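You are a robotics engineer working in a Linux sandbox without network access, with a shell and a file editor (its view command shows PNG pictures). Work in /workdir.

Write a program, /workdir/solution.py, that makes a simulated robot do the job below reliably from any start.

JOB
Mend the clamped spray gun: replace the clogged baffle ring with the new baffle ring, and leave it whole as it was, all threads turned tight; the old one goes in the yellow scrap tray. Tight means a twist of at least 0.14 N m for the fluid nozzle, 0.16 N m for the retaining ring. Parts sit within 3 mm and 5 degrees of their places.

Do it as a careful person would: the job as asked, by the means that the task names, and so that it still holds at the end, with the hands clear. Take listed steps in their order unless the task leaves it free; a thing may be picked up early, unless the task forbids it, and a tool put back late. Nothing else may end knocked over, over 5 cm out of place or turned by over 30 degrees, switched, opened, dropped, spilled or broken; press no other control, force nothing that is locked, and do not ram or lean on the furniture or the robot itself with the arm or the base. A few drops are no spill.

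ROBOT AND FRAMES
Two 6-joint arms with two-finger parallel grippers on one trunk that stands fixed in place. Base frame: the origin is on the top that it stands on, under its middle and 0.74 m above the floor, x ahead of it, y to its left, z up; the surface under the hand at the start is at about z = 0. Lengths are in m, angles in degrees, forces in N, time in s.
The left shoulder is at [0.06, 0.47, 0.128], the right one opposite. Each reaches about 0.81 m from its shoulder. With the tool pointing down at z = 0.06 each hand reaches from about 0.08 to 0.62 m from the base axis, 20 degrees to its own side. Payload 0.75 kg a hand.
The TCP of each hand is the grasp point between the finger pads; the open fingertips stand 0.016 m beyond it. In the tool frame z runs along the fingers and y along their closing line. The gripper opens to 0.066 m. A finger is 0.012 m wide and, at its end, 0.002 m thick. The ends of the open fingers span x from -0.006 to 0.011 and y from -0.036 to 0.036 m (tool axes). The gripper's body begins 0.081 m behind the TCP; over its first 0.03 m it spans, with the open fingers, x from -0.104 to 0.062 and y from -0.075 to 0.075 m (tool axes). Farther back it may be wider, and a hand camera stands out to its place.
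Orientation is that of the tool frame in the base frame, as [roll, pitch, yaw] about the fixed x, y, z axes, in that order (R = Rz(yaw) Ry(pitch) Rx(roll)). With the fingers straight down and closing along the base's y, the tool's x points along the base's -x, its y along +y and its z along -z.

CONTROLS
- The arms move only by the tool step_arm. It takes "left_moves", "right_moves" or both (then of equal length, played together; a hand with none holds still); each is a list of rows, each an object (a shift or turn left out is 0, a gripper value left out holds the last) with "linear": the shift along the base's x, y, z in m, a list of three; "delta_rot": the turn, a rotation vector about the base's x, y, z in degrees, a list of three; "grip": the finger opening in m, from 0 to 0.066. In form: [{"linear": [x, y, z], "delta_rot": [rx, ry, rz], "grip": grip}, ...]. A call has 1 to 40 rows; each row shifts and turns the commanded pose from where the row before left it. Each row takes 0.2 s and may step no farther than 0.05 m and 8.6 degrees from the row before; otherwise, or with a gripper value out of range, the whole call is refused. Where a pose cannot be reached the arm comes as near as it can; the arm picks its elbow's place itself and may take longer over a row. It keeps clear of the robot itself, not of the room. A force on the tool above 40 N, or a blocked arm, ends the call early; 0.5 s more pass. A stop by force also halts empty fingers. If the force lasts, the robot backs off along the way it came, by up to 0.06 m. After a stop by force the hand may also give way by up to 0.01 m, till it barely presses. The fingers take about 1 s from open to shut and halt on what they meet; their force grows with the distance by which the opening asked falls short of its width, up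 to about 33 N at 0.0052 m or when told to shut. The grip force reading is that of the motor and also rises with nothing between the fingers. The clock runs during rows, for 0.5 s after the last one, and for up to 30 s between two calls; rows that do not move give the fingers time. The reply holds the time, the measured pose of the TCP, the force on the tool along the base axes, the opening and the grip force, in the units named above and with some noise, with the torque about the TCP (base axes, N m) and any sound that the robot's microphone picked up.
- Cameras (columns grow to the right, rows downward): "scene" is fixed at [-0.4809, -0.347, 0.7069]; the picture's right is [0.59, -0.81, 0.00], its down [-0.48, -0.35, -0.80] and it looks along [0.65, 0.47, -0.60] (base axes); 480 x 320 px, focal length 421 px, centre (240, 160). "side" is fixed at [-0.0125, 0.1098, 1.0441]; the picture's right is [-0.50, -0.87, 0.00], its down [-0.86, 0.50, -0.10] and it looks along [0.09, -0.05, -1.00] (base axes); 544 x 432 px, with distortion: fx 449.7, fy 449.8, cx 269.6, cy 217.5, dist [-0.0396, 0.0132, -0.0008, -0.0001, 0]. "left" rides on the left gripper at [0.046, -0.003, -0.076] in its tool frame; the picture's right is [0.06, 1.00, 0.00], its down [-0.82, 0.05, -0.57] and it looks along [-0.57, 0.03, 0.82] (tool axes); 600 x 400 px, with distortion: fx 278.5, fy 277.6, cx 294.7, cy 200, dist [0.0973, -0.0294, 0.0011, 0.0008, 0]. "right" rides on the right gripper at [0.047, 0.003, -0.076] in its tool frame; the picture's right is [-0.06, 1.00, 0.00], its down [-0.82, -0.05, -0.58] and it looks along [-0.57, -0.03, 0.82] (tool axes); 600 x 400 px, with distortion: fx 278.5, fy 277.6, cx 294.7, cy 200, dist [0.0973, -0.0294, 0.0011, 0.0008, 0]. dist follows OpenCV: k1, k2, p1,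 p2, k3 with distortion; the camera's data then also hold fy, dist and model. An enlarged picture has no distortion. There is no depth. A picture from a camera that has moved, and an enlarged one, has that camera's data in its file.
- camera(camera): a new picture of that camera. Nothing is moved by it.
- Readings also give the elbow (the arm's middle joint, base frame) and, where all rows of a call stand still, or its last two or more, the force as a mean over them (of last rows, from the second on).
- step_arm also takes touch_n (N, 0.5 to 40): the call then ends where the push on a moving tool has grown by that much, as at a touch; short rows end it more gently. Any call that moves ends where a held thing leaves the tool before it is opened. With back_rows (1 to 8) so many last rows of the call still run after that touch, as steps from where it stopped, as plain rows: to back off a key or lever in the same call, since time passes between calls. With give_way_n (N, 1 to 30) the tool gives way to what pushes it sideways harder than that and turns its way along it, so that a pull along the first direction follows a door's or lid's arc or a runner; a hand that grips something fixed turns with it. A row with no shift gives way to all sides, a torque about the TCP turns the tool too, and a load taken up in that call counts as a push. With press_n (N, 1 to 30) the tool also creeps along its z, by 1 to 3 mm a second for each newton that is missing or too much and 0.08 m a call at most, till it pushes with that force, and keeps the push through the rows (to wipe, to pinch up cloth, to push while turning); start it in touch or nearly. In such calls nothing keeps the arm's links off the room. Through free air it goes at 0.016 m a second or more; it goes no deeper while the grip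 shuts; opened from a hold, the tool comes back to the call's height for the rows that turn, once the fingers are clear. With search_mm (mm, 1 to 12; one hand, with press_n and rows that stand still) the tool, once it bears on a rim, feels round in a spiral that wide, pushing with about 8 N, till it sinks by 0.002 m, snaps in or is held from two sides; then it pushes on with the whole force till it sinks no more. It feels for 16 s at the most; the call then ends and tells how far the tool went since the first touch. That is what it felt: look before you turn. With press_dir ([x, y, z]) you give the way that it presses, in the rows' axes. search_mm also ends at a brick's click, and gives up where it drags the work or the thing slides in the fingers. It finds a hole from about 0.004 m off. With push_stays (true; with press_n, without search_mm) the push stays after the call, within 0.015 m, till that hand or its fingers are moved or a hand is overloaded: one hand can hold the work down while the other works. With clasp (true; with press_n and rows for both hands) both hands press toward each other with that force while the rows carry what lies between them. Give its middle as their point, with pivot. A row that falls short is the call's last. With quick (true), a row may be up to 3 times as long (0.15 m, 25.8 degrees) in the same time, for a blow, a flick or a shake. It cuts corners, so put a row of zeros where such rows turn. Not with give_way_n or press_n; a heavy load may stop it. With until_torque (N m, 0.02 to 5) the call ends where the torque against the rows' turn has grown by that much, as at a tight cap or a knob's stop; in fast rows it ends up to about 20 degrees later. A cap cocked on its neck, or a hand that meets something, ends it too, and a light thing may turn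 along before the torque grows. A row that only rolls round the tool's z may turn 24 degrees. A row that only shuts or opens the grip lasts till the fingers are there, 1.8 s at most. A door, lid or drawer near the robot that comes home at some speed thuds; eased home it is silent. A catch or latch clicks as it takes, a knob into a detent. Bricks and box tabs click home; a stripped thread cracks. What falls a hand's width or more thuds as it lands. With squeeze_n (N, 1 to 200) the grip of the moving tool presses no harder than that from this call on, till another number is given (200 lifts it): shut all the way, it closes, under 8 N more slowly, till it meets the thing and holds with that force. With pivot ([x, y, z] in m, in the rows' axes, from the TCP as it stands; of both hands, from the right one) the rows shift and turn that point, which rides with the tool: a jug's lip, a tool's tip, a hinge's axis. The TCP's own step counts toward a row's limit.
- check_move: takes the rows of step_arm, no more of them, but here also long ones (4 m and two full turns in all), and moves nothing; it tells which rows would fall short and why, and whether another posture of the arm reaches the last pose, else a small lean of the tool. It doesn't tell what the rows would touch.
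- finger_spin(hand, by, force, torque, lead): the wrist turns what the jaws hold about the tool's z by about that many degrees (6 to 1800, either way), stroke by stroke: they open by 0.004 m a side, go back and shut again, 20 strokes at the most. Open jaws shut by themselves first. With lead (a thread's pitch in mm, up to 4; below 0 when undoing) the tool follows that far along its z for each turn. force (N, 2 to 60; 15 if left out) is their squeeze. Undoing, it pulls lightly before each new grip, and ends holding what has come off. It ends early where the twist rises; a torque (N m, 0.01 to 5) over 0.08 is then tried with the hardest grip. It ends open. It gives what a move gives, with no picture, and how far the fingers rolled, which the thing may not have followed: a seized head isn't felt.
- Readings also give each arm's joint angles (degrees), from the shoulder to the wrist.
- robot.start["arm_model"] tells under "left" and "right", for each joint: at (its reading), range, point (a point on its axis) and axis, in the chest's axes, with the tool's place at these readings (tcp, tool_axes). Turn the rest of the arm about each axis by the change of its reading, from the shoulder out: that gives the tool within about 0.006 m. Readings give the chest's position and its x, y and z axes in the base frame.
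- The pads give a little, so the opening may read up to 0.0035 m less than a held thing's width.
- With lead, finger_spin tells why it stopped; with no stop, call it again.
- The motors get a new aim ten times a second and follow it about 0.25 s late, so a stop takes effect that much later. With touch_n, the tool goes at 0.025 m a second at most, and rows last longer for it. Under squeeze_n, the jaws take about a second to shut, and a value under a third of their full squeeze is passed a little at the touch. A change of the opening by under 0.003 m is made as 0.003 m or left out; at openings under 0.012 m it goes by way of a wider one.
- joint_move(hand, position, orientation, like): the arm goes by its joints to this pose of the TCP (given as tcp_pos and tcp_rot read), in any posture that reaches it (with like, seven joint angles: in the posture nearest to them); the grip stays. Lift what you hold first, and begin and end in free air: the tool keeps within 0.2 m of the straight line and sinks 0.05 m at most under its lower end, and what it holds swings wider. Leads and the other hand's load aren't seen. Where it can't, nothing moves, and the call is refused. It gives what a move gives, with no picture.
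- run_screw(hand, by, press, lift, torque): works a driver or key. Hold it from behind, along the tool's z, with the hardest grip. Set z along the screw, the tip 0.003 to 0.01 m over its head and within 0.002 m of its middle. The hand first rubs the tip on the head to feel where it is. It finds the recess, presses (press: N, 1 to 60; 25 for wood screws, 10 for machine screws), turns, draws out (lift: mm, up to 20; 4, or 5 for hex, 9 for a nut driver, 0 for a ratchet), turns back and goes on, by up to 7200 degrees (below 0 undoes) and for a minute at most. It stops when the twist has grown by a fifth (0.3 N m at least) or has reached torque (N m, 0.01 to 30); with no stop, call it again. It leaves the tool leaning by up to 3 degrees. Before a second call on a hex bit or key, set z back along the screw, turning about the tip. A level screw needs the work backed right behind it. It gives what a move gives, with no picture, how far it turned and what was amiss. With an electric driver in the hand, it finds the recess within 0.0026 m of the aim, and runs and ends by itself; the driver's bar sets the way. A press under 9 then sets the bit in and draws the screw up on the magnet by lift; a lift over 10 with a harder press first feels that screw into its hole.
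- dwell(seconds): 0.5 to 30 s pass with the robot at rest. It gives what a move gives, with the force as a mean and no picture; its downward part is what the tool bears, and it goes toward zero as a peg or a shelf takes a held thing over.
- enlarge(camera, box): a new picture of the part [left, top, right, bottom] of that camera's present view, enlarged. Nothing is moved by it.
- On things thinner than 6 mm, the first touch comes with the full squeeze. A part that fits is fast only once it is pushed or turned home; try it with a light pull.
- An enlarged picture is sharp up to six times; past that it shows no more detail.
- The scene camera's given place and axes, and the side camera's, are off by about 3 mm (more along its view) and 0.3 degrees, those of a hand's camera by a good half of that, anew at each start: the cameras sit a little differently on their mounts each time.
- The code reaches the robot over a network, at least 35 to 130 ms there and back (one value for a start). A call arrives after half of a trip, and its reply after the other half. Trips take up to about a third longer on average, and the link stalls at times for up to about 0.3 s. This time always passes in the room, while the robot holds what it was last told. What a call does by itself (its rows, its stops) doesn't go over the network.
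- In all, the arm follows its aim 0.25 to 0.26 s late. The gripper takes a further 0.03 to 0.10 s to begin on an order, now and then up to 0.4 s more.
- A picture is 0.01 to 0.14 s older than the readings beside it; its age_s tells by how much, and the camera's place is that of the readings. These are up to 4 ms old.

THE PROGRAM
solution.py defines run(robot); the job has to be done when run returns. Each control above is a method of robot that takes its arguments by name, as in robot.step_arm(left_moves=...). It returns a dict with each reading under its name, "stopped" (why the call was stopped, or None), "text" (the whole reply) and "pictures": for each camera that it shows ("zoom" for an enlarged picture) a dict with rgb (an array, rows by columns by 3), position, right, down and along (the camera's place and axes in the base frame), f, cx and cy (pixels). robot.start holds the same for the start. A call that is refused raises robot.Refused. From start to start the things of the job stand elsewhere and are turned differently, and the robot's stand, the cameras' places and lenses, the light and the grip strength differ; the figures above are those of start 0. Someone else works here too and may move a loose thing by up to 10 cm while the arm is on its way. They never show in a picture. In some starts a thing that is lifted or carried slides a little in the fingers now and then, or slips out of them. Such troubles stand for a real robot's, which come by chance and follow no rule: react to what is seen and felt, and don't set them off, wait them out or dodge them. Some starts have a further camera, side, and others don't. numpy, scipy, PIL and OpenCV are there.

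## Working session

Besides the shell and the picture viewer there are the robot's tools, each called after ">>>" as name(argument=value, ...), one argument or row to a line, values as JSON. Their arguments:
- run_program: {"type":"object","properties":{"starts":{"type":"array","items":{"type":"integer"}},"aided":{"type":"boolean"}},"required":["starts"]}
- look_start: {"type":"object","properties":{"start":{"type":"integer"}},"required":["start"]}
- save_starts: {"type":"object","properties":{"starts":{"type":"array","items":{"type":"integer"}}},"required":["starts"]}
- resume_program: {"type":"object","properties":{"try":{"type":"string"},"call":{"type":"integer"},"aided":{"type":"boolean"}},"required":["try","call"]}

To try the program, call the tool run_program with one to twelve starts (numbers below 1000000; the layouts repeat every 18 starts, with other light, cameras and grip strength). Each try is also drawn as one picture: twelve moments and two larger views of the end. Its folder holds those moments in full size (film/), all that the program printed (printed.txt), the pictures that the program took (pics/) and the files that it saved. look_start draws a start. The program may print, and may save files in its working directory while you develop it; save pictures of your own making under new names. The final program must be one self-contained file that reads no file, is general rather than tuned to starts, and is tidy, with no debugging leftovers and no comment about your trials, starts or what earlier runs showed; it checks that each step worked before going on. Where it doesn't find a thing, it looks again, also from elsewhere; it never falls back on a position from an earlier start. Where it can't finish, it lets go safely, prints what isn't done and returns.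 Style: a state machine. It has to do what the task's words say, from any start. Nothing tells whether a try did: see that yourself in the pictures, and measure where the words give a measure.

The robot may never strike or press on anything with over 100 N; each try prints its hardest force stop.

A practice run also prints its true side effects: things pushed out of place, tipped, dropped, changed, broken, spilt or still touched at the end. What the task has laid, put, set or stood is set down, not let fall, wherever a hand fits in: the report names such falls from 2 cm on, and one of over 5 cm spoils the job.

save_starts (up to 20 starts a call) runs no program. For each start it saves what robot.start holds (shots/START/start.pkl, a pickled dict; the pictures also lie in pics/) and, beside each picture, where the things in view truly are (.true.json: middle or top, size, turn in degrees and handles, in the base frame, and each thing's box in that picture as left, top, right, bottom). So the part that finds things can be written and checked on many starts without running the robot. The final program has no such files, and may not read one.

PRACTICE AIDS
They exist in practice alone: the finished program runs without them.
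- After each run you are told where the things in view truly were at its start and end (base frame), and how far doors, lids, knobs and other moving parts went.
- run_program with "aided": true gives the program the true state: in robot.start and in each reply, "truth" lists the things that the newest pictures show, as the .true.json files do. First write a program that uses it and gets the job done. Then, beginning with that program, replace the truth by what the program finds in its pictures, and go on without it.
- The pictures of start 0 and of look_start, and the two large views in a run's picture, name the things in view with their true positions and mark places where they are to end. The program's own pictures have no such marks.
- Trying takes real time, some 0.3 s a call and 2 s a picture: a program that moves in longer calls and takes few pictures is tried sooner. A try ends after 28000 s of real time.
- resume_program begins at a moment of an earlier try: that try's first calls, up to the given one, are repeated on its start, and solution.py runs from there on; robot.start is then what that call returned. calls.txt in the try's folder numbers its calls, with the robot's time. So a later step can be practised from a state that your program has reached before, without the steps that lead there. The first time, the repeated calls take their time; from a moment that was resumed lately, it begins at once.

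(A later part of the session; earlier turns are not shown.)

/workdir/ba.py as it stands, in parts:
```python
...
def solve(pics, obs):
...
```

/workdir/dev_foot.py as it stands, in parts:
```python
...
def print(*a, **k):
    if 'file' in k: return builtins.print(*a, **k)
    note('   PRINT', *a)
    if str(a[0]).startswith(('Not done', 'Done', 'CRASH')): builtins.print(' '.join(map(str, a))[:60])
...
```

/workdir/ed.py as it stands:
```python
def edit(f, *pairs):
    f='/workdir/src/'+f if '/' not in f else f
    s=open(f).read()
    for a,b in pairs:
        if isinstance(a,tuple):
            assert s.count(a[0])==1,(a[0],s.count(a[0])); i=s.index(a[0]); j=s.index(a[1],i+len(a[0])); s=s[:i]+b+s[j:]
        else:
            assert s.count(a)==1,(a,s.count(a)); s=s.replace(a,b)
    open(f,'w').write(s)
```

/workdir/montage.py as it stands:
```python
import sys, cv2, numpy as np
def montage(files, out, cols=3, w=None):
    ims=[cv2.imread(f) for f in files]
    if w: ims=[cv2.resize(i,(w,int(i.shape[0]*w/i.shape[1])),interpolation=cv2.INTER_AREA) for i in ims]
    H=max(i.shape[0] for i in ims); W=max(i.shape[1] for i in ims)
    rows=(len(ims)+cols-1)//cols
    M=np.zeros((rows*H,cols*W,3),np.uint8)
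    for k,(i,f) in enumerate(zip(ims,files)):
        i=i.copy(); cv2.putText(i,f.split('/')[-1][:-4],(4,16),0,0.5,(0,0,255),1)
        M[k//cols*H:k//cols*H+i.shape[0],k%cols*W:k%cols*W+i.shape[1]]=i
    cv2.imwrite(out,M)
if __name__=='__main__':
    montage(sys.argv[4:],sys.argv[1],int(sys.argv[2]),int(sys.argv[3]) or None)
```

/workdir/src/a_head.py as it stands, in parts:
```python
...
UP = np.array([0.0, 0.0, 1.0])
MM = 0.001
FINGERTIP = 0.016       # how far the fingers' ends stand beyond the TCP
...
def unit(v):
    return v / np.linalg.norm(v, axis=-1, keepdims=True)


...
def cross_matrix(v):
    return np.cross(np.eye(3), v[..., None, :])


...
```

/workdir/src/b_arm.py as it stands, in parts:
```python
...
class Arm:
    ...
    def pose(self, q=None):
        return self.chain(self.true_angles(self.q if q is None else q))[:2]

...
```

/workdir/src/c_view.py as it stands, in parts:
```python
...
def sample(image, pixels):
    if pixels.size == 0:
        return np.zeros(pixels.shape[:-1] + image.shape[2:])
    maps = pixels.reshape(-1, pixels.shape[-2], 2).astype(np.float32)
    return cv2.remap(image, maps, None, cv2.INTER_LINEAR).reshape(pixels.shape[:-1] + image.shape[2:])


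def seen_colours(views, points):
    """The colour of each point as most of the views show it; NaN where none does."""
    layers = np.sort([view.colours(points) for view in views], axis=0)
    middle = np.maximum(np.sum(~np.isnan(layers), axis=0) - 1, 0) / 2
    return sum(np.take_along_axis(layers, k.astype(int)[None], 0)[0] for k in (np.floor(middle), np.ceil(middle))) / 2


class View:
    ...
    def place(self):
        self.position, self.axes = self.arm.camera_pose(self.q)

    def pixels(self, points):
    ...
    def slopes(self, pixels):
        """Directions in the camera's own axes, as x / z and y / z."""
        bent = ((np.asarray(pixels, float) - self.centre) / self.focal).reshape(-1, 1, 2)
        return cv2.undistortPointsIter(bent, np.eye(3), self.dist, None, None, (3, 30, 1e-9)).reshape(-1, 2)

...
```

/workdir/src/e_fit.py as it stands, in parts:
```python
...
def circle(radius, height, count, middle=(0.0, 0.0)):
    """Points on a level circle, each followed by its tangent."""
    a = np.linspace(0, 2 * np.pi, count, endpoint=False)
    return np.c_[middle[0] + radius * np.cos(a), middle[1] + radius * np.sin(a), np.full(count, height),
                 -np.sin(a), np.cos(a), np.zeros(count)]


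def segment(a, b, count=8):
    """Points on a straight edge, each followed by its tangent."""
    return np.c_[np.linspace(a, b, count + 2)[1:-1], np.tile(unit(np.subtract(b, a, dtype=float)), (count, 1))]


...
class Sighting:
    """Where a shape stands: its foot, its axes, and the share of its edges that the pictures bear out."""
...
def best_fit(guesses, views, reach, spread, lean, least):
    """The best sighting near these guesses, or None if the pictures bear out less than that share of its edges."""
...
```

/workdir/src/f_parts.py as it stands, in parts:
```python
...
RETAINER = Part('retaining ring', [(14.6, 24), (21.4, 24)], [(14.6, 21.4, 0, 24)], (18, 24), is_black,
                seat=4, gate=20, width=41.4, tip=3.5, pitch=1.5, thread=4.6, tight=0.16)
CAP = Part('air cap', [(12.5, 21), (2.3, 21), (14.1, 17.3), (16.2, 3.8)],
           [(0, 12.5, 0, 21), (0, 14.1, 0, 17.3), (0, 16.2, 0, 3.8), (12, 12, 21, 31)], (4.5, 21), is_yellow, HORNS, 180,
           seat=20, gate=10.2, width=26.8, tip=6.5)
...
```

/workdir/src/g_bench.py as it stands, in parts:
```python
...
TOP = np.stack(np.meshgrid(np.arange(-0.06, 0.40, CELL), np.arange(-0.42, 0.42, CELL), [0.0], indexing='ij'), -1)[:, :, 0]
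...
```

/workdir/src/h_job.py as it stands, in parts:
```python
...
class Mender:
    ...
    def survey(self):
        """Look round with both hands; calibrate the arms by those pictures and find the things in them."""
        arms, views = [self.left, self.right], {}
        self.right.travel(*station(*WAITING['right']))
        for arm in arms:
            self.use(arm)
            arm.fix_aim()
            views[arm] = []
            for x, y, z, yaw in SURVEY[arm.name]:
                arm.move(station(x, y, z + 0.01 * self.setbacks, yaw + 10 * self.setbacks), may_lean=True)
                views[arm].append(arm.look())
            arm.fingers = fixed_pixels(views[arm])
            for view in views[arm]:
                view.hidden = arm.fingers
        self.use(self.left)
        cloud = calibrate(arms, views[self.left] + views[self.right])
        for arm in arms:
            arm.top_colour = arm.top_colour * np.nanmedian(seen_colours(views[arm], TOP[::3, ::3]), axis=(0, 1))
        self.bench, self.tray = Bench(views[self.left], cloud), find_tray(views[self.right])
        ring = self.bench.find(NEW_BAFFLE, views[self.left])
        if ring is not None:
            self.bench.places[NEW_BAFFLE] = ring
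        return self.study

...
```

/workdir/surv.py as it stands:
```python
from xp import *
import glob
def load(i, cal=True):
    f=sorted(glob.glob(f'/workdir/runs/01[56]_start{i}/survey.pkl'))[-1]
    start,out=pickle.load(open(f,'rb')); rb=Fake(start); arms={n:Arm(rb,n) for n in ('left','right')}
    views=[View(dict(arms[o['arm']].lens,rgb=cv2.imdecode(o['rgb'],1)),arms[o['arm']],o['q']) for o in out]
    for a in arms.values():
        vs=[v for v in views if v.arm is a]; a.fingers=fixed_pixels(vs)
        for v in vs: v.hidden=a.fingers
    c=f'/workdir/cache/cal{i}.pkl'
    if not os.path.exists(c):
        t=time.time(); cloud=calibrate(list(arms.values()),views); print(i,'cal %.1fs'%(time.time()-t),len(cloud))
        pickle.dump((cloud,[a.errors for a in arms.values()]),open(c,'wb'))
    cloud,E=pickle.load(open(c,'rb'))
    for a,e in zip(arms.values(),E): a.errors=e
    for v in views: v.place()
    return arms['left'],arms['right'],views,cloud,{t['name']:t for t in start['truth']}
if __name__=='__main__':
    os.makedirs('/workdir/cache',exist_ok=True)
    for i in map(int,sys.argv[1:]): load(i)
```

```bash
cd /workdir && cat > nn.sh <<'E'
#!/bin/bash
# nn.sh run from_call to_call
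awk -v a=$2 -v b=$3 '/^[A-Z_]+ t [0-9]+ call/{c=$5} c>=a && c<=b' runs/$1/notes.txt | sed 's/views 1 //; s/tilt /t/g; s/ yaw / y/g; s/retaining ring/RET/g; s/air cap/CAP/g; s/fluid nozzle/NOZ/g; s/new baffle ring/NEW/g; s/clogged baffle ring/OLD/g; s/  */ /g; s/\[ /[/g' | cut -c1-${4:-130}
E
chmod +x nn.sh; grep -n "air cap" runs/020_start0/notes.txt | grep "VERIFY\|LOCATE\|SEARCH" | head -5 | cut -c1-100; ./nn.sh 020_start0 128 150 | grep -v "settle\|mv miss" | tail -6;  ./nn.sh 020_start0 410 425; echo; ./nn.sh 020_start14 155 178; ./nn.sh 020_start14 310 335
```

```text
47:LOCATE t 186 call 121 pic 36 air cap/laid aside p [ 90.6 140.9  52.7] yaw -130
65:VERIFY t 219 call 147 pic 41 air cap/laid aside p [ 29.1 211.9  56.4] yaw -153
192:LOCATE t 551 call 411 pic 73 air cap/fitted p [171.3  39.8 192.3] yaw -86
194:SEARCH t 556 call 413 pic 74 air cap/fitted p [ 30.5 213.1  56.9] yaw -150
201:LOCATE t 577 call 421 pic 78 air cap/fitted p [130.  159.6 238.5] yaw 45
 fit NOZ [171.3 39.1 124.7] t0.3 y-89.0 sup 0.82 pic 43 TRUE [179. 40.] z 125 t0 y-90.0
UNSCREW t 225 call 150 pic 43 NOZ/stood in the socket p [170.4 38.1 199.4] y126
 fit NOZ [171.6 39.3 125.9] t0.1 y-89.0 sup 0.76 pic 44 TRUE [179. 40.] z 126 t0 y-135.0
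 fit NOZ [171.4 39. 126.7] t0.1 y-89.0 sup 0.83 pic 45 TRUE [179. 40.] z 127 t0 y-179.0
 fit NOZ [171.2 39.1 127.5] t0.1 y-89.0 sup 0.79 pic 46 TRUE [179. 40.] z 128 t0 y136.0
 fit NOZ [171.2 39.7 127.8] t0.2 y-89.0 sup 0.73 pic 47 TRUE [179. 40.] z 128 t0 y91.0
BEGIN_STEP t 551 call 411 pic 73 CAP/fitted p [171.3 39.8 192.3] y-86
LOCATE t 551 call 411 pic 73 CAP/fitted p [171.3 39.8 192.3] y-86
 fit CAP None pic 74 TRUE [8. 166.] z 0 t0 y-165.0
SEARCH t 556 call 413 pic 74 CAP/fitted p [30.5 213.1 56.9] y-150
 fit parts board [177.8 245.5 12.3] t0.0 y6.8 sup 0.71 views 4 pic 78 
 fit CAP [-20.6 131.4 10.4] t43.7 y35.9 sup 0.52 pic 78 TRUE [-6. 144.] z 0 t0 y-167.0
 fit CAP None pic 78 TRUE [-6. 144.] z 0 t0 y-167.0
 fit CAP None views 3 pic 78 TRUE [-6. 144.] z 0 t0 y-167.0
 fit CAP None pic 78 TRUE [-6. 144.] z 0 t0 y-167.0
 fit CAP None views 3 pic 78 TRUE [-6. 144.] z 0 t0 y-167.0
LOCATE t 577 call 421 pic 78 CAP/fitted p [130. 159.6 238.5] y45
 fit CAP None pic 79 TRUE [-6. 144.] z 0 t0 y-167.0
SEARCH t 589 call 424 pic 79 CAP/fitted p [1.6 163.9 50.4] y-121
 fit parts board [177.8 245.7 12.1] t0.0 y6.8 sup 0.67 views 4 pic 83 
 fit CAP [-26.2 144.6 8.6] t39.8 y11.7 sup 0.67 pic 83 TRUE [-6. 144.] z 0 t0 y-167.0
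 fit CAP None pic 83 TRUE [-6. 144.] z 0 t0 y-167.0
 fit CAP None pic 83 TRUE [-6. 144.] z 0 t0 y-167.0
 fit CAP None pic 83 TRUE [-6. 144.] z 0 t0 y-167.0
 fit CAP None pic 83 TRUE [-6. 144.] z 0 t0 y-167.0

BEGIN_STEP t 227 call 155 pic 42 NOZ/stood in the socket p [154.5 273.6 68.3] y-146
LOCATE t 227 call 155 pic 42 NOZ/stood in the socket p [154.5 273.6 68.3] y-146
 fit NOZ [179.5 40. 124. ] t0.2 y-89.5 sup 0.83 pic 43 TRUE [179. 40.] z 125 t0 y-90.0
UNSCREW t 233 call 157 pic 43 NOZ/stood in the socket p [178.1 41.5 195.5] y128
 mv miss [0.8 0.1 -2.2] F [-0.5, -0.7, 2.7] open 35.4
 settle 5 [0.4 -0.2 0.2] [0.4 -0.1 0. ] 
 PRINT Setback: the fingers missed the NOZ
RECOVER t 242 call 165 pic 43 NOZ/stood in the socket p [179.8 39.7 157. ] y128
 mv miss [-0.4 -0.7 -2.1] F [0.1, 0.0, -4.0] open 35.4
LOCATE t 247 call 168 pic 43 NOZ/stood in the socket p [179.1 38.7 189.9] y128
 fit NOZ [179.9 39.8 124.1] t0.1 y-89.5 sup 0.80 pic 44 TRUE [179. 40.] z 125 t0 y-90.0
UNSCREW t 248 call 170 pic 44 NOZ/stood in the socket p [180. 39.9 191.6] y128
 mv miss [-0.2 -0.1 -0.9] F [0.6, 0.1, 2.4] open 35.4
 settle 0 [0.2 0.1 0.9] [0. -0.2 -0.1] 
 PRINT Setback: the fingers missed the NOZ
RECOVER t 252 call 173 pic 44 NOZ/stood in the socket p [179.4 40. 156. ] y128
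 mv miss [-0.3 -0.4 0.8] F [0.0, -0.4, -3.8] open 35.4
LOCATE t 256 call 176 pic 44 NOZ/stood in the socket p [179. 40. 192.2] y127
 fit NOZ [179.6 39.9 124.2] t0.2 y-89.5 sup 0.81 pic 45 TRUE [179. 40.] z 125 t0 y-90.0
UNSCREW t 258 call 178 pic 45 NOZ/stood in the socket p [179.1 40. 191.8] y127
 mv miss [1.2 -1. 0.3] F [0.0, -1.9, 2.8] open 35.4
 settle 6 [0.2 -0.1 -0.1] [0. -0.1 0.1] 
 PRINT Setback: the fingers missed the NOZ
PICK t 445 call 311 pic 58 OLD/put in the scrap tray p [182.2 41.8 182. ] y80
 settle 0 [-0.4 -0.8 -0.7] [-0.1 0.2 0.1] 
 fit OLD [179.7 41.7 129.5] t1.1 y-89.5 sup 0.74 pic 59 TRUE [179. 40.] z 130 t0 y-89.0
 mv miss [0.1 -0.1 0.3] F [3.7, 14.3, 1.5] open 48.0
 settle 0 [-0.1 0.1 -0.3] [-0.4 0.2 -0.2] 
LIFT t 451 call 316 pic 59 OLD/put in the scrap tray p [179.5 42.4 146.8] y80
 mv miss [-1. 0. -10.7] F [-0.4, -3.2, -10.9] open 31.9
 fit OLD [178.2 42. 129.3] t0.2 y-88.3 sup 0.81 pic 60 TRUE [177. 40.] z 130 t0 y-88.0
CARRY t 452 call 318 pic 60 OLD/put in the scrap tray p [178.5 42.4 147.3] y80
FIND_PLACE t 456 call 320 pic 61 OLD/put in the scrap tray p [150. -220.3 170.5] y64
 PRINT Setback: the place for the OLD had to be sought again
RECOVER t 477 call 328 pic 65 OLD/put in the scrap tray p [131.2 -159.1 239.9] y-45
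 mv miss [-0.3 0.5 -0.2] F [-0.2, -2.7, -0.8] open 30.4
CARRY t 478 call 329 pic 65 OLD/put in the scrap tray p [130.9 -158.6 239.7] y-45
FIND_PLACE t 483 call 331 pic 66 OLD/put in the scrap tray p [151.4 -215.1 173.6] y63
 PRINT Setback: the place for the OLD had to be sought again
```

```bash
cd /workdir && cat > solution.py <<'E'
def run(robot):
    s=robot.start; print(s['left_opening'],s['left_gripper_force'],s['left_contact_force'])
    r=robot.enlarge(camera='left',box=[210,110,390,230])
    r=robot.dwell(seconds=1); print(r['left_opening'],r['left_gripper_force'])
E
sed -n '163,167p' runs/020_start14/calls.txt; ./nn.sh 020_start14 211 240 | grep -v settle | head -12
```

```text
163 240.5 s step_arm
164 241.3 s step_arm
165 242.4 s step_arm
166 243.2 s step_arm
167 244.3 s step_arm
UNSCREW t 296 call 211 pic 48 NOZ/stood in the socket p [180.2 40.6 190.7] y128
 mv miss [0.1 0.2 -0.7] F [0.4, -1.8, 2.9] open 35.9
 PRINT Setback: the fingers missed the NOZ
RECOVER t 300 call 214 pic 48 NOZ/stood in the socket p [178.7 40.4 156.6] y127
 mv miss [0.2 0.4 -1.3] F [0.3, -0.4, -4.4] open 35.4
LOCATE t 305 call 217 pic 48 NOZ/stood in the socket p [178.9 40.6 190.6] y127
 fit NOZ [179.8 39.9 124.5] t0.2 y-89.5 sup 0.80 pic 49 TRUE [179. 40.] z 125 t0 y-90.0
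UNSCREW t 306 call 219 pic 49 NOZ/stood in the socket p [180.1 40.3 190.9] y127
 mv miss [0.2 -0.4 -1. ] F [0.1, -1.2, 3.0] open 35.4
 fit NOZ [179.8 40. 125. ] t0.3 y-89.5 sup 0.78 pic 50 TRUE [179. 40.] z 126 t0 y-135.0
 mv miss [0.9 -0.5 1.2] F [-1.5, 3.5, -0.3] open 35.9
 fit NOZ [180.1 40. 126. ] t0.1 y-89.5 sup 0.80 pic 51 TRUE [179. 40.] z 127 t0 y-178.0
```

>>> resume_program(
  try="020_start14",
  call=165,
)

```text
start 14: the program ran to its end; ended at 244 s after 2 calls; force stops 0; side effects: gn worn is still touched; picture: runs/021_start14/film.png
truly, at the start (base frame, m): new baffle ring middle [0.159, 0.184, 0.017], turned 112.0 degrees; air cap middle [0.179, 0.04, 0.155], turned -90.0 degrees; retaining ring middle [0.179, 0.04, 0.136], turned -90.0 degrees; scrap top [0.14, -0.238, 0.004], turned -58.0 degrees; spray gun leaflet middle [0.353, 0.052, 0.133], turned -91.0 degrees; clamped spray gun middle [0.179, 0.01, 0.068], turned -90.0 degrees; gun parts board middle [0.129, 0.24, 0.014], turned -74.0 degrees; lacquer bottle middle [0.179, -0.71, 0.02], turned -180.0 degrees; yellow scrap tray middle [0.14, -0.238, 0.015], turned -58.0 degrees; red touch-up bottle middle [0.079, -0.7, 0.02], turned -180.0 degrees
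truly, at the end (base frame, m): new baffle ring middle [0.159, 0.184, 0.017], turned 112.0 degrees; air cap middle [0.154, 0.276, 0.028], turned -165.0 degrees; fluid nozzle middle [0.179, 0.04, 0.142], turned -90.0 degrees; retaining ring middle [0.115, 0.229, 0.024], turned -68.0 degrees; clogged baffle ring middle [0.179, 0.04, 0.135], turned -90.0 degrees; scrap top [0.14, -0.238, 0.004], turned -58.0 degrees; clamped spray gun middle [0.179, 0.01, 0.068], turned -90.0 degrees; spray gun leaflet middle [0.353, 0.052, 0.133], turned -91.0 degrees; gun parts board middle [0.129, 0.24, 0.014], turned -74.0 degrees; yellow scrap tray middle [0.14, -0.238, 0.015], turned -58.0 degrees
0.0304 33.0 [2.8, -4.7, 0.8]
0.0304 33.2
```

```bash
cd /workdir && cat src/d_calib.py
```

```text
# ---------------------------------------------------------------- calibration

def fixed_pixels(views):
    """The pixels that show the fingers: dark in all of one hand camera's pictures."""
    grey = np.array([cv2.GaussianBlur(cv2.cvtColor(v.rgb, cv2.COLOR_RGB2GRAY), (0, 0), 1.5) for v in views], float)
    dark = np.percentile(grey / np.percentile(grey, 80, axis=(1, 2))[:, None, None], 70, axis=0) < 0.5
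    return cv2.dilate(dark.astype(np.uint8), np.ones((15, 15), np.uint8))


def features(view):
    grey = cv2.cvtColor(view.rgb, cv2.COLOR_RGB2GRAY)
    sift = cv2.SIFT_create(2000, contrastThreshold=0.008, enable_precise_upscale=True)
    points, marks = sift.detectAndCompute(grey, 1 - view.hidden)
    if marks is None:
        return np.zeros((0, 2)), np.zeros((0, 128), np.float32)
    return view.slopes([p.pt for p in points]), np.sqrt(marks / np.maximum(marks.sum(1, keepdims=True), 1))


def matched_tracks(views, found):
    """Points seen in several pictures, as arrays of picture number, point number and direction."""
    first = np.cumsum([0] + [len(slopes) for slopes, _ in found])
    links = []
    for i, (slopes_i, marks_i) in enumerate(found):
        for j, (slopes_j, marks_j) in enumerate(found[:i]):
            if min(len(slopes_i), len(slopes_j)) < 20 or views[i].axes[:, 2] @ views[j].axes[:, 2] < 0.45:
                continue
            likeness = marks_i @ marks_j.T
            best = likeness.argmax(1)
            gaps = np.sqrt(np.maximum(2 - 2 * np.partition(likeness, -2, axis=1)[:, -2:], 0))
            a = np.flatnonzero((likeness.argmax(0)[best] == np.arange(len(best))) & (gaps[:, 1] < 0.8 * gaps[:, 0]))
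            ray_a = unit(np.c_[slopes_i[a], np.ones(len(a))] @ views[i].axes.T)
            ray_b = unit(np.c_[slopes_j[best[a]], np.ones(len(a))] @ views[j].axes.T)
            normal = unit(np.cross(views[i].position - views[j].position, ray_a))
            a = a[np.abs(np.sum(normal * ray_b, 1)) < 0.25]
            if len(a) < 14:
                continue
            _, good = cv2.findEssentialMat(slopes_i[a], slopes_j[best[a]], np.eye(3), cv2.USAC_MAGSAC, 0.999,
                                           0.9 / views[i].focal[0])
            if good is not None and good.sum() >= 12:
                a = a[good.ravel() > 0]
                links.append(np.c_[first[i] + a, first[j] + best[a]])
    if not links:
        raise Setback('the hand cameras see too little to calibrate the arms')
    links = np.vstack(links)
    graph = sparse.coo_matrix((np.ones(len(links)), links.T), (first[-1], first[-1]))
    point = sparse.csgraph.connected_components(graph, directed=False)[1]
    picture = np.repeat(np.arange(len(found)), np.diff(first))
    sightings = np.bincount(point)
    pictures = np.bincount(np.unique(point * len(found) + picture) // len(found))
    keep = ((sightings >= 2) & (sightings == pictures))[point]
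    return picture[keep], np.unique(point[keep], return_inverse=True)[1], np.vstack([s for s, _ in found])[keep]


def triangulate(origins, rays, point):
    """For each point number the place nearest to its rays, and how well the rays fix it."""
    across = np.eye(3) - rays[:, :, None] * rays[:, None, :]
    normal, target = np.zeros((point.max() + 1, 3, 3)), np.zeros((point.max() + 1, 3, 1))
    np.add.at(normal, point, across)
    np.add.at(target, point, across @ origins[:, :, None])
    spread = np.linalg.eigvalsh(normal)
    return np.linalg.solve(normal + 1e-9 * np.eye(3), target)[..., 0], spread[:, 0] / spread[:, 2]


def block_matrix(blocks, columns, count):
    """A sparse matrix whose k-th pair of rows holds blocks[k] at block column columns[k]."""
    return sparse.bsr_matrix((blocks, columns, np.arange(len(blocks) + 1)),
                             (2 * len(blocks), count * blocks.shape[2])).tocsr()


def error_jacobian(arm, q):
    """How the camera's place and turn change with each of the arm's errors."""
    _, r, points, axes = arm.chain(arm.true_angles(q))
    joints = np.vstack([np.cross(axes, arm.camera_pose(q)[0] - points).T, axes.T])
    return np.hstack([joints, np.kron(np.eye(2), r), joints[:, 1:3] * arm.load(q)])


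def calibrate(arms, views):
    """Find both arms' errors by bundle adjustment over their hand cameras' pictures, with the top at z = 0.

    Gives the points that were reconstructed.
    """
    all_pictures, all_points, all_slopes = matched_tracks(views, [features(view) for view in views])
    count, focal = len(views), views[0].focal[0]
    places, axes = np.array([v.position for v in views]), np.array([v.axes for v in views])
    trust = np.r_[[1 / (0.2 * MM)] * 3, [1 / np.radians(0.05)] * 3]
    prior = np.tile(1 / np.r_[np.radians([1.5, 1.5, 1.5, 3, 3, 1.5]), [2 * MM] * 3, np.radians([0.2] * 3), np.radians([0.04] * 2)], len(arms))
    for gate, soft, flat in ((40, 8, 0), (15, 3, 0), (5, 1.2, 0), (3, 0.7, 6 * MM), (2, 0.5, 3 * MM), (1.5, 0.4, 1.5 * MM)):
        rays = unit(np.einsum('nij,nj->ni', axes[all_pictures], np.c_[all_slopes, np.ones(len(all_slopes))]))
        cloud, spread = triangulate(places[all_pictures], rays, all_points)
        local = np.einsum('nji,nj->ni', axes[all_pictures], cloud[all_points] - places[all_pictures])
        wrong = np.linalg.norm(local[:, :2] / local[:, 2:] - all_slopes, axis=1) * focal > gate
        dropped = spread < 2e-3
        dropped[all_points[wrong | (local[:, 2] < 0.04) | (local[:, 2] > 1.5)]] = True
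        keep = ~dropped[all_points]
        if keep.sum() < 100:
            raise Setback('the hand cameras see too little to calibrate the arms')
        picture, slopes = all_pictures[keep], all_slopes[keep]
        kept, point = np.unique(all_points[keep], return_inverse=True)
        cloud = cloud[kept]
        for _ in range(4):
            offset = cloud[point] - places[picture]
            local = np.einsum('nji,nj->ni', axes[picture], offset)
            miss = (local[:, :2] / local[:, 2:] - slopes) * focal
            weight = 2.5 / np.sqrt(1 + np.sum(miss ** 2, 1) / soft ** 2) * min(1, 1 / soft)
            lens = np.concatenate([np.eye(2) * np.ones((len(miss), 1, 1)), -(local[:, :2] / local[:, 2:])[..., None]], 2)
            by_point = (focal * weight / local[:, 2])[:, None, None] * lens @ axes[picture].transpose(0, 2, 1)
            cameras = block_matrix(np.concatenate([-by_point, by_point @ cross_matrix(offset)], 2), picture, count)
            points = block_matrix(by_point, point, len(cloud))
            miss = (miss * weight[:, None]).ravel()
            stiffness = np.tile(np.eye(3), (len(cloud), 1, 1))
            np.add.at(stiffness, point, by_point.transpose(0, 2, 1) @ by_point)
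            pull = (points.T @ miss).reshape(-1, 3)
            if flat:
                level = np.exp(-(cloud[:, 2] / flat) ** 2) / flat ** 2
                stiffness[:, 2, 2] += level
                pull[:, 2] += level * cloud[:, 2]
            give = sparse.bsr_matrix((np.linalg.inv(stiffness), np.arange(len(cloud)), np.arange(len(cloud) + 1)))
            coupling = cameras.T @ points
            tie = np.zeros((6 * count, 6 * count + len(prior)))
            strain = np.zeros(6 * count)
            for k, view in enumerate(views):
                rows, column = slice(6 * k, 6 * k + 6), 6 * count + 14 * arms.index(view.arm)
                view.place()
                strain[rows] = trust * np.r_[places[k] - view.position, turn_of(axes[k] @ view.axes.T)]
                tie[rows, rows] = np.diag(trust)
                tie[rows, column:column + 14] = -trust[:, None] * error_jacobian(view.arm, view.q)
            normal, gradient = tie.T @ tie + np.diag(np.r_[np.zeros(6 * count), prior ** 2]), tie.T @ strain
            normal[:6 * count, :6 * count] += (cameras.T @ cameras - coupling @ give @ coupling.T).toarray()
            gradient += np.r_[cameras.T @ miss - coupling @ (give @ pull.ravel()),
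                              prior ** 2 * np.concatenate([arm.errors for arm in arms])]
            step = -np.linalg.solve(normal, gradient)
            moves = step[:6 * count].reshape(-1, 6)
            places, axes = places + moves[:, :3], turn(moves[:, 3:]) @ axes
            cloud = cloud - (give @ (pull.ravel() + coupling.T @ step[:6 * count])).reshape(-1, 3)
            for arm, change in zip(arms, step[6 * count:].reshape(-1, 14)):
                arm.errors = arm.errors + change
    for view in views:
        view.place()
    return cloud
```

```bash
cd /workdir && python3 - <<'E'
from surv import *
for i in range(18):
    L,R,views,cloud,T=load(i); t=T.get('spray gun leaflet')
    if i==0: print(t)
    print(i, t and (np.array(t['centre'])*1000).round(), t and t['yaw'], 'camz',(L.errors[6:9]*1000).round(1),(R.errors[6:9]*1000).round(1), 'j5',np.degrees([L.errors[4],R.errors[4]]).round(1))
E
ls runs/020_start0/film; python3 montage.py view/a.png 4 300 runs/020_start0/film/*.png
```

```text
{'name': 'spray gun leaflet', 'centre': [0.397, 0.097, 0.133], 'size': [0.42, 0.193, 0.265], 'yaw': -104.0, 'tilt': 0, 'foot_top_z': [0.0, 0.265]}
0 [397.  97. 133.] -104.0 camz [-2.3 -1.1  0.8] [-1.6  0.6  1.2] j5 [2.3 1.2]
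1 [345.  99. 133.] -88.0 camz [0.5 1.4 0.9] [-0.   0.3  1.1] j5 [-0.5 -1.1]
2 [360.  91. 133.] -91.0 camz [ 0.6 -1.   0.5] [-0.5  0.4  3.4] j5 [-2.  -2.6]
3 [333.  81. 133.] -94.0 camz [0.6 1.  0.6] [-0.2  0.4 -3.1] j5 [0.6 2.4]
4 [394.  80. 133.] -87.0 camz [-1.1 -0.2 -1.2] [ 0.5 -0.4  1.3] j5 [-2.6 -1.7]
5 [396. -13. 133.] -95.0 camz [-0.9  0.3  0.8] [ 2.  -1.4  1.4] j5 [ 1.1 -1.1]
6 [365.   9. 133.] -89.0 camz [-1.2 -0.4  3. ] [-0.5 -1.   1.4] j5 [-0.1  0.4]
7 [364. -14. 133.] -87.0 camz [ 3.2  1.7 -1.5] [-0.8 -1.   3.4] j5 [ 3.6 -0.5]
8 [334.  -8. 133.] -98.0 camz [-0.3  0.  -3.3] [ 1.1  2.  -0.4] j5 [1.  0.1]
9 [334. -66. 133.] -88.0 camz [-1.6  0.6  0.2] [ 0.7 -0.4  0.6] j5 [-0.5 -2.1]
10 [401.  49. 133.] -87.0 camz [-0.8  0.1  1.4] [ 1.2 -0.7  2.7] j5 [-1.4  2.4]
11 [338.   7. 133.] -81.0 camz [-0.4  1.2  2. ] [-1.8 -1.1  2.5] j5 [1.9 1.5]
12 [396.  62. 133.] -98.0 camz [1.5 0.4 0.8] [ 2.5 -1.3  4.4] j5 [-2.2  1.4]
13 [346.  35. 133.] -94.0 camz [1.  0.5 1.6] [-1.8 -0.7  2.7] j5 [ 0.6 -0.2]
14 [353.  52. 133.] -91.0 camz [ 2.  -0.4  3.5] [ 1.3 -0.1  3.6] j5 [0.2 0.3]
15 [394.  61. 133.] -96.0 camz [-1.9 -0.4 -0.1] [ 1.7 -0.6 -2.6] j5 [ 0.  -0.2]
16 [306. -36. 133.] -93.0 camz [ 0.4 -2.6 -1.3] [ 2.3 -2.7  0.2] j5 [-0.  -0.4]
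17 [318.  16. 133.] -90.0 camz [-2.1  2.3  2. ] [-0.8  0.9  0.2] j5 [-1.4 -0.4]
00_0s.png
01_25s.png
02_64s.png
03_103s.png
04_134s.png
05_194s.png
06_244s.png
07_339s.png
08_424s.png
09_523s.png
10_736s.png
11_811s.png
```

View /workdir/view/a.png

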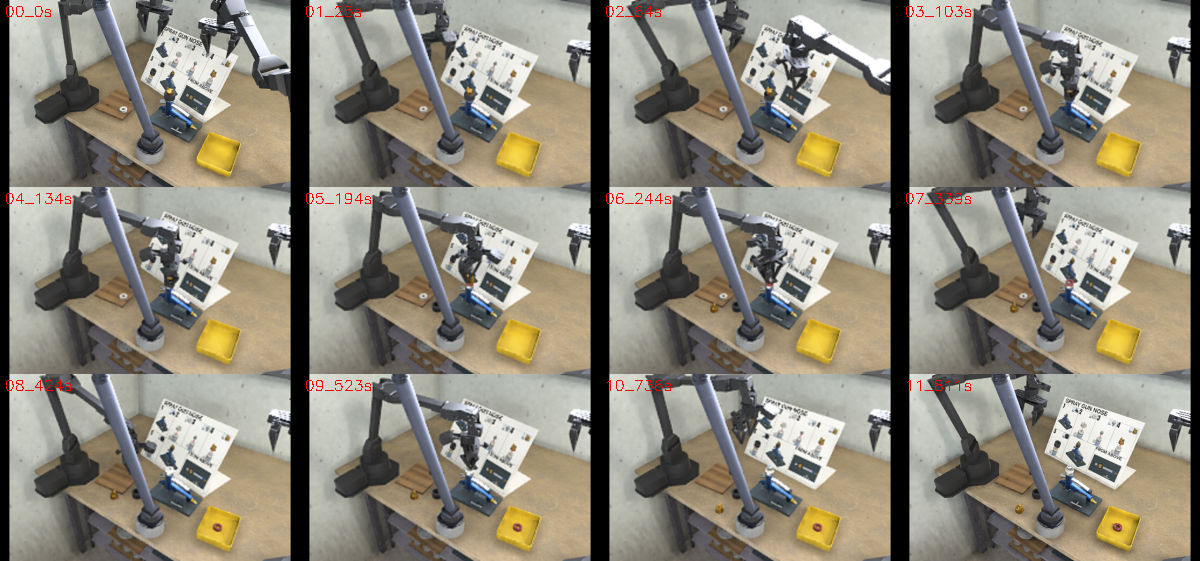

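```bash
cd /workdir && ./nn.sh 020_start0 465 510 | grep -v "CAP None\|parts board" | head -24; ./nn.sh 020_start11 255 300 | grep -v "settle" | head -24
```

```text
LOCATE t 712 call 465 pic 98 CAP/fitted p [131.9 160. 240.6] y65
SEARCH t 725 call 468 pic 99 CAP/fitted p [2.3 142.4 58.1] y170
 PRINT Setback: the CAP is nowhere to be seen
RECOVER t 747 call 476 pic 103 CAP/fitted p [129.1 160.9 240.3] y25
 mv miss [-0. 0.1 0. ] F [-0.4, -1.7, 0.2] open 43.8
SEARCH t 752 call 479 pic 103 CAP/fitted p [129.1 160.4 240.9] y25
 fit CAP [-26.1 145.1 7.5] t38.8 y-1.2 sup 0.69 pic 107 TRUE [-6. 144.] z 0 t0 y-167.0
LOCATE t 768 call 487 pic 107 CAP/fitted p [129.4 159.5 240.3] y65
SEARCH t 781 call 490 pic 108 CAP/fitted p [1.8 138.9 60.9] y170
 fit CAP [-22.6 132.7 8.9] t42.7 y27.7 sup 0.50 pic 112 TRUE [-6. 144.] z 0 t0 y-167.0
 PRINT Setback: the CAP is nowhere to be seen
GIVE_UP t 804 call 498 pic 112 CAP/fitted p [130.3 159.9 239.7] y25
 PRINT Not done: CAP not fitted; RET not fitted
 mv miss [0.3 0.1 -0. ] F [-0.8, 2.0, -1.9] open 43.8
END 811.0 502
BEGIN_STEP t 354 call 255 pic 56 NEW/fitted p [48.6 -267.1 55.9] y93
LOCATE t 359 call 256 pic 56 NEW/fitted p [197.7 270.6 269. ] y-0
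 fit NEW [59.4 289.6 7.8] t31.2 y-11.2 sup 0.94 pic 57 TRUE [64. 293.] z -4 t31 y-7.0
PICK t 364 call 258 pic 57 NEW/fitted p [50. 279.6 62. ] y-76
 fit NEW [59.7 289.3 8.1] t30.8 y-11.2 sup 0.95 pic 58 TRUE [64. 293.] z -4 t31 y-7.0
 mv miss [0.1 -1.2 0.2] F [-1.5, -1.1, 4.2] open 47.9
LIFT t 372 call 266 pic 58 NEW/fitted p [55.9 287.4 27.9] y-76
 mv miss [0.1 -1.4 -0.4] F [-0.7, -0.8, -4.6] open 30.4
 fit NEW [59.5 287.9 32.9] t31.1 y-10.8 sup 0.86 pic 59 TRUE [63. 291.] z 22 t31 y-7.0
CARRY t 374 call 268 pic 59 NEW/fitted p [56. 286. 52.5] y-76
 fit gun head [122.1 -10.3 119.4] t0.2 y-0.0 sup 0.86 pic 60 
APPROACH t 382 call 270 pic 60 NEW/fitted p [192.4 18.7 185. ] y21
 fit NEW [119.3 -11.5 147.7] t1.1 y90.7 sup 0.82 pic 61 TRUE [126. -11.] z 148 t1 y91.0
LOWER t 386 call 274 pic 61 NEW/fitted p [131.6 -7.1 157.4] y21
 mv miss [0.1 0.3 -1. ] F [1.1, -3.6, 2.4] open 30.4
 mv miss [0.3 -0.2 0.9] F [2.2, -2.8, 2.3] open 30.4
 mv miss [0.2 0.1 -0.7] F [0.4, -1.1, 1.9] open 30.4
 mv miss [-0.3 -0. 0.9] F [2.1, -2.2, 6.3] open 30.4
VERIFY t 397 call 285 pic 61 NEW/fitted p [152.5 0.9 169.9] y22
 fit NEW [121.9 -10.4 130. ] t0.3 y91.2 sup 0.92 pic 62 TRUE [128. -10.] z 130 t0 y91.0
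BEGIN_STEP t 397 call 286 pic 62 NOZ/fitted p [152.5 0.9 169.9] y22
LOCATE t 397 call 286 pic 62 NOZ/fitted p [152.5 0.9 169.9] y22
 fit NOZ [127.8 195.6 12.6] t0.2 y-30.0 sup 0.92 pic 63 TRUE [134. 196.] z 13 t0 y-167.0
PICK t 406 call 289 pic 63 NOZ/fitted p [128.5 197.1 81.5] y-180
```

```bash
cd /workdir && cat > t20.py <<'E'
from surv import *
ims=[]
for i in (14,8,3):
    L,R,views,cloud,T=load(i)
    for a in (L,R):
        g=np.array([v.rgb for v in views if v.arm is a],float); m=np.percentile(g,75,axis=0).astype(np.uint8)
        v=[v for v in views if v.arm is a][0]; p,r=a.pose(v.q)
        row=[]
        for s in (-1,1):
            c=v.pixels(p+r@[0.006,s*.033,.016]); x,y=c.astype(int); 
            im=cv2.resize(m[y-15:y+35,x-25:x+25],None,fx=4,fy=4,interpolation=cv2.INTER_CUBIC)
            for q in ([0.006,s*.033,.016],[-0.006,s*.033,.016],[0.006,s*.035,.016]):
                u=(v.pixels(p+r@q)-[x-25,y-15]+.5)*4; cv2.circle(im,(int(u[0]),int(u[1])),2,(255,0,0),-1)
            row.append(im)
        ims.append(np.hstack(row))
cv2.imwrite('view/a.png',np.hstack([np.vstack(ims[k:k+2]) for k in (0,2,4)])[...,::-1])
E
python3 t20.py
```

```text
(no output)
```

View /workdir/view/a.png

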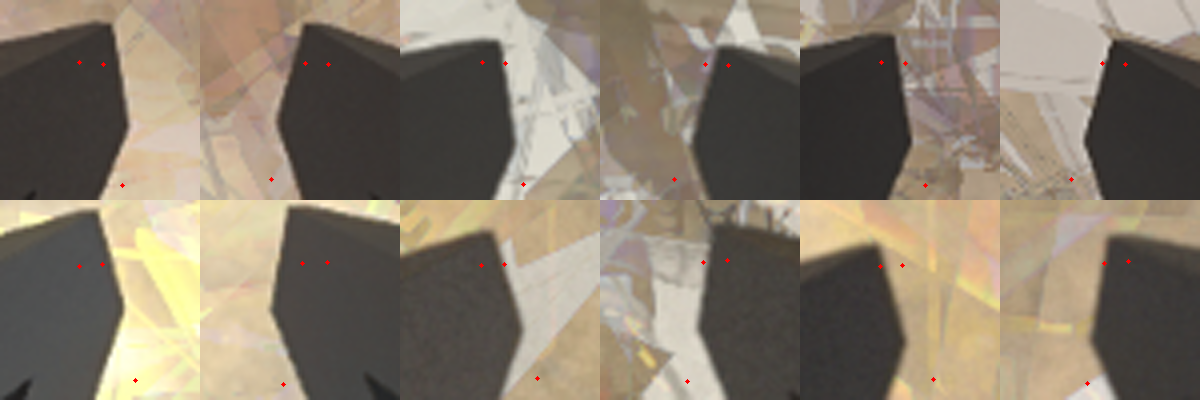

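```bash
cd /workdir && cat > t21.py <<'E'
from surv import *
def line_pts(g,a,b,half=7):
    a,b=np.array(a,float),np.array(b,float); n=unit((b-a)[::-1]*[1,-1]); P=np.linspace(a,b,14); o=np.linspace(-half,half,8*half+1)
    pr=sample(g,P[:,None]+n*o[:,None]); d=np.abs(np.gradient(pr,axis=1)); k=d.argmax(1); Q=P+n*o[k][:,None]
    vx,vy,x,y=cv2.fitLine(Q.astype(np.float32),cv2.DIST_HUBER,0.3,0.01,0.01).ravel(); return np.array([x,y]),np.array([vx,vy])
def meet(l,m): t=np.linalg.solve(np.c_[l[1],-m[1]],m[0]-l[0]); return l[0]+t[0]*l[1]
out=[]
for i in range(18):
    L,R,views,cloud,T=load(i)
    for a in (L,R):
        vs=[v for v in views if v.arm is a]; g=cv2.GaussianBlur(np.percentile([v.rgb.mean(2) for v in vs],75,axis=0).astype(np.float32),(0,0),.7)
        v=vs[0]; cal=a.errors[6:9].copy(); res=[]
        for s in (-1,1):
            m=(g<0.55*np.percentile(g,70)); ys,xs=np.nonzero(m[60:190,150:300] if s<0 else m[60:190,300:450]); k=np.argmax(-s*xs*0.6-ys); c=np.array([xs[k]+(150 if s<0 else 300),ys[k]+60])
            e=line_pts(g,c+[0,4],c+[-s*3,21],5); t=line_pts(g,c+[s*5,1],c+[s*30,9],5); lo=line_pts(g,c+[0,32],c+[s*14,62],7)
            pts=[meet(e,t),meet(e,lo),t[0]+t[1]*np.sign(t[1][0])*s*15,lo[0]+lo[1]*np.sign(lo[1][1])*15]
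            res.append(np.c_[v.slopes(pts),np.ones(4)]@a.mount[1].T)
        o=a.mount[0]; row=[]
        for k in (0,1):
            r0,r1=res[0][k]/res[0][k][2],res[1][k]/res[1][k][2]; d=0.066/(r1[1]-r0[1]); row+=list(o+d*(r0+r1)/2)
        c=np.array(row[:3]); oo=o-(c-[.011,0,.016]); 
        r=res[1][2]; top=oo+r*(0.0-oo[2])/r[2]; r=res[1][3]; low=oo+r*(.033-oo[1])/r[1]
        out.append(np.r_[row,top,low,cal]*1000)
out=np.array(out); print(out[[28,29,16,17,6,7]].round(1)); print(np.median(out,0).round(2)); print(out.mean(0).round(2)); print(out.std(0).round(2)); print('fing+cal',np.median(out[:,:3]+out[:,-3:],0),(out[:,:3]+out[:,-3:]).std(0), 'c2-c1',(out[:,3:6]-out[:,:3]).mean(0),(out[:,3:6]-out[:,:3]).std(0))
E
python3 t21.py
```

```text
[[  -206.9     28.7   1509.    4439.8   -746.5 -21975.3    -50.8    161.3      0.     -30.8     33.    -745.2      2.      -0.4      3.5]
 [     8.7     -0.3     16.6     -1.9     -0.3     16.9     15.      37.6      0.      -2.8     33.      -4.2      1.3     -0.1      3.6]
 [    11.9      9.1     40.4     -2.4     10.8     45.5      2.1     40.4      0.     -18.1     33.     -11.2     -0.3      0.      -3.3]
 [    20.6      1.2      7.7     11.6      4.9     -0.9     19.5     37.2      0.       8.4     33.      -4.5      1.1      2.      -0.4]
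 [  1179.7   -268.5  -6943.9    654.7    -60.2  -2605.4    270.7   -640.8      0.    -343.2     33.    4743.       0.6      1.       0.6]
 [     9.6     -1.4     17.      -0.7     -1.5     17.1     14.8     38.5      0.      -2.2     33.      -3.1     -0.2      0.4     -3.1]]
[ 9.36  0.07 15.86 -1.87  0.08 15.87 14.94 37.12  0.   -2.38 33.   -3.96 -0.08 -0.13  0.98]
[ 103.75   -8.75 -555.76  119.16  -22.4  -597.63   31.5   -22.48    0.    -55.02   33.    457.67    0.06   -0.1     0.96]
[ 444.88   47.57 2730.66  747.97  123.13 3663.36   78.62  284.17    0.    257.52    0.   2203.22    1.42    1.1     1.83]
fing+cal [ 8.89 -0.06 16.41] [ 445.24   47.56 2730.85] c2-c1 [ 15.4  -13.65 -41.88] [ 942.29  133.44 4948.02]
```

```bash
cd /workdir && python3 - <<'E'
from ed import edit
edit('d_calib.py',
('''def features(view):''','''def finger_edges():
    """Points on the outline of the open fingers' ends (tool axes), each followed by its tangent."""
    corners = np.array([[15.0, 39.4, -8], [9.4, 33, 16], [-1.6, 33, 16], [-4.6, 33, -9]])
    edges = np.vstack([segment(a, b, 16)[1:-1] for a, b in zip(corners, corners[1:])]) * np.r_[[MM] * 3, [1] * 3]
    return np.vstack([edges, edges * [1, -1, 1, -1, 1, -1]])


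def finger_shift(arm, views):
    """How far the fingers are from where the camera's given place on the hand would have them."""
    view, edges = views[0], finger_edges()
    position, axes = arm.pose(view.q)
    grey = cv2.GaussianBlur(np.percentile([v.rgb.mean(2) for v in views], 75, axis=0).astype(np.float32), (0, 0), 1.0)
    along = np.diff([view.pixels(position + (edges[:, :3] + k * MM * edges[:, 3:]) @ axes.T) for k in (0, 1)], axis=0)[0]
    outward = unit(along)[:, ::-1] * [1, -1]
    shift = np.zeros(3)
    for step in (0.6 * MM, 0.1 * MM):
        shifts = shift + step * np.mgrid[-9:10, -9:10, -14:15].reshape(3, -1).T
        pixels = view.pixels(position + (edges[:, :3] + shifts[:, None]) @ axes.T)
        contrast = np.clip(sample(grey, pixels + outward) - sample(grey, pixels - outward), 0, None)
        shift = shifts[np.argmax(np.sum(contrast / (contrast + 60), axis=1))]
    return shift


def features(view):'''))
E
cat > t21.py <<'E'
from surv import *
out=[];res=[]
for i in range(18):
    L,R,views,cloud,T=load(i)
    for a in (L,R):
        vs=[v for v in views if v.arm is a]; cal=a.errors[6:9].copy(); a.errors=a.errors*0
        for v in vs: v.place()
        t=time.time(); s=finger_shift(a,vs); t=time.time()-t; out.append(np.r_[s,cal]*1000)
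        v=vs[0]; e=finger_edges(); p,r=a.pose(v.q); grey=cv2.GaussianBlur(np.percentile([v.rgb.mean(2) for v in vs],75,axis=0).astype(np.float32),(0,0),1.)
        px=v.pixels(p+(e[:,:3]+s)@r.T); n=unit(v.pixels(p+(e[:,:3]+s+MM*e[:,3:])@r.T)-px)[:,::-1]*[1,-1]; o=np.linspace(-4,4,81)
        P=px[:,None]+n[:,None]*o[:,None]; res.append(o[(sample(grey,P+n[:,None])-sample(grey,P-n[:,None])).argmax(1)])
out=np.array(out); print(t,out[[28,29,16,17,6,7]].round(1)); print(out.mean(0),out.std(0)); print('sum',(out[:,:3]+out[:,3:]).mean(0),(out[:,:3]+out[:,3:]).std(0))
res=np.array(res).reshape(36,2,3,14); print(np.median(res,0)[...,::3].reshape(2,-1)); print(res.std(0).mean(-1))
E
python3 t21.py
```

```text
0.17080950736999512 [[-2.   2.9  8.8  2.  -0.4  3.5]
 [ 1.9  4.1 -6.8  1.3 -0.1  3.6]
 [-0.6  2.6  8.4 -0.3  0.  -3.3]
 [ 2.7  2.7  8.3  1.1  2.  -0.4]
 [ 5.1 -6.3  5.7  0.6  1.   0.6]
 [ 2.7 -5.7  2.5 -0.2  0.4 -3.1]]
[ 2.06 -0.29  2.28  0.06 -0.1   0.96] [3.4  4.6  5.95 1.42 1.1  1.83]
sum [ 2.12 -0.39  3.24] [3.61 4.99 6.05]
[[-0.5  -0.35  0.35  0.15 -0.7   0.35  0.65  0.25 -0.2  -0.45 -0.4   0.75  0.85 -0.15 -0.4 ]
 [-0.45  0.25 -1.15 -0.3   0.95 -0.15  0.1   0.25  0.55 -0.25 -0.5   0.   -0.85  0.45 -0.05]]
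[[2.42 2.2  2.59]
 [2.59 2.3  2.72]]
```

```bash
cd /workdir && sed -i 's/outward = unit(along)\[:, ::-1\] \* \[1, -1\]/outward = unit(along)[:, ::-1] * [-1, 1]/' src/d_calib.py && sed -i 's/\[:,::-1\]\*\[1,-1\]; o=/[:,::-1]*[-1,1]; o=/' t21.py && python3 t21.py
```

```text
0.17410659790039062 [[-2.4  0.7  0.1  2.  -0.4  3.5]
 [-0.6 -0.2  0.9  1.3 -0.1  3.6]
 [-0.4  0.4  2.3 -0.3  0.  -3.3]
 [-0.6 -2.   0.1  1.1  2.  -0.4]
 [-0.4 -1.4 -1.3  0.6  1.   0.6]
 [ 0.4 -1.3  1.  -0.2  0.4 -3.1]]
[-0.42 -0.01 -0.48  0.06 -0.1   0.96] [1.4  1.28 1.57 1.42 1.1  1.83]
sum [-0.36 -0.11  0.48] [0.79 0.69 2.03]
[[ 0.5   0.3   0.2  -0.05 -0.2  -0.15 -0.3  -0.1  -0.15  0.   -0.45 -0.1   0.1   0.4   0.8 ]
 [ 0.45  0.3   0.1  -0.1  -0.3  -0.25 -0.3  -0.1  -0.1  -0.15 -0.4  -0.2   0.    0.45  0.8 ]]
[[0.44 0.33 0.28]
 [0.43 0.33 0.26]]
```

```bash
cd /workdir && python3 - <<'E'
from ed import edit
edit('d_calib.py',
('[[15.0, 39.4, -8], [9.4, 33, 16], [-1.6, 33, 16], [-4.6, 33, -9]]','[[14.9, 39.4, -8], [9.0, 33, 16], [-2.0, 33, 16], [-5.0, 33, -9]]'),
('''def calibrate(arms, views):''','''def foreknowledge(arm, views):
    """What is known of an arm's errors beforehand and from the look of its fingers, as weighted linear equations."""
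    spreads = np.r_[np.radians([1.5, 1.5, 1.5, 3, 3, 1.5]), [2 * MM] * 3, np.radians([0.2] * 3), np.radians([0.04] * 2)]
    fingers = np.zeros((3, 14))
    fingers[:, 6:12] = np.hstack([-np.eye(3), cross_matrix(FINGERTIP * UP - arm.mount[0])])
    weights = 1 / np.r_[spreads, np.array([0.5, 0.5, 0.25]) * MM]
    return np.vstack([np.eye(14), fingers]) * weights[:, None], np.r_[np.zeros(14), finger_shift(arm, views)] * weights


def calibrate(arms, views):'''),
(('    prior = np.tile(','    for gate, soft'),'''    known = [foreknowledge(arm, [view for view in views if view.arm is arm]) for arm in arms]
    prior, expected = sparse.block_diag([rows for rows, _ in known]).toarray(), np.concatenate([values for _, values in known])
'''),
('6 * count + len(prior)))','6 * count + 14 * len(arms)))'),
('''            normal, gradient = tie.T @ tie + np.diag(np.r_[np.zeros(6 * count), prior ** 2]), tie.T @ strain
''','''            normal, gradient = tie.T @ tie, tie.T @ strain
            normal[6 * count:, 6 * count:] += prior.T @ prior
'''),
('prior ** 2 * np.concatenate([arm.errors for arm in arms])]','prior.T @ (prior @ np.concatenate([arm.errors for arm in arms]) - expected)]'),
('''    position, axes = arm.pose(view.q)
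    grey =''','''    position, axes = arm.pose(view.q)
    grey ='''),
('''    all_pictures, all_points, all_slopes = matched''','''    for arm in arms:
        arm.errors = np.zeros(14)
    for view in views:
        view.place()
    all_pictures, all_points, all_slopes = matched'''))
E
python3 - <<'E'
import numpy as np
a=np.array([1.,2,3]); b=np.array([.3,-1,2]); print(np.cross(np.eye(3),a[None])@b, np.cross(a,b))
E
mv cache cache_old; mkdir cache; nproc; seq 0 17 | OMP_NUM_THREADS=1 xargs -P 6 -n 3 python3 surv.py > /dev/null; cat > t22.py <<'E'
from surv import *
out=[]
for i in range(18):
    L,R,views,cloud,T=load(i); row=[]
    for a in (L,R):
        vs=[v for v in views if v.arm is a]; row+=list(finger_shift(a,vs)*1000)
    for a in (L,R):
        vs=[v for v in views if v.arm is a]; a.top_colour=np.nanmedian(seen_colours(vs,TOP[::3,::3]),axis=(0,1))
        s=best_fit([Sighting(RETAINER,[*T['retaining ring']['centre'][:2],.124])],vs,.02,.005,1,.2); row+=list((s.foot-[*T['retaining ring']['centre'][:2],.124])*1000)
    out.append(row)
out=np.array(out); print(out[[14,8,3]].round(1)); print(out.mean(0)); print(out.std(0)); print('L-R',(out[:,6:9]-out[:,9:]).std(0))
E
python3 t22.py
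```

```text
[ 7.  -1.1 -1.6] [ 7.  -1.1 -1.6]
2
[[-0.1  0.2  0.2  0.8 -0.7 -0.   1.5  0.1  0.1  2.   0.9 -0.2]
 [-0.2  0.1 -0.2  0.8  0.3 -0.  -3.   1.3  0.1 -2.7  0.4  1. ]
 [ 0.3 -0.2 -0.2  0.6 -0.6 -0.1 -6.5  2.1  0.3 -6.6  1.7 -0.1]]
[-0.24 -0.17  0.01  0.09 -0.08  0.06 -0.3  -0.69  0.07 -0.17 -0.69  0.23]
[0.3  0.22 0.12 0.86 0.82 0.12 4.06 2.02 0.32 3.97 2.05 0.72]
L-R [0.25 0.48 0.61]
```

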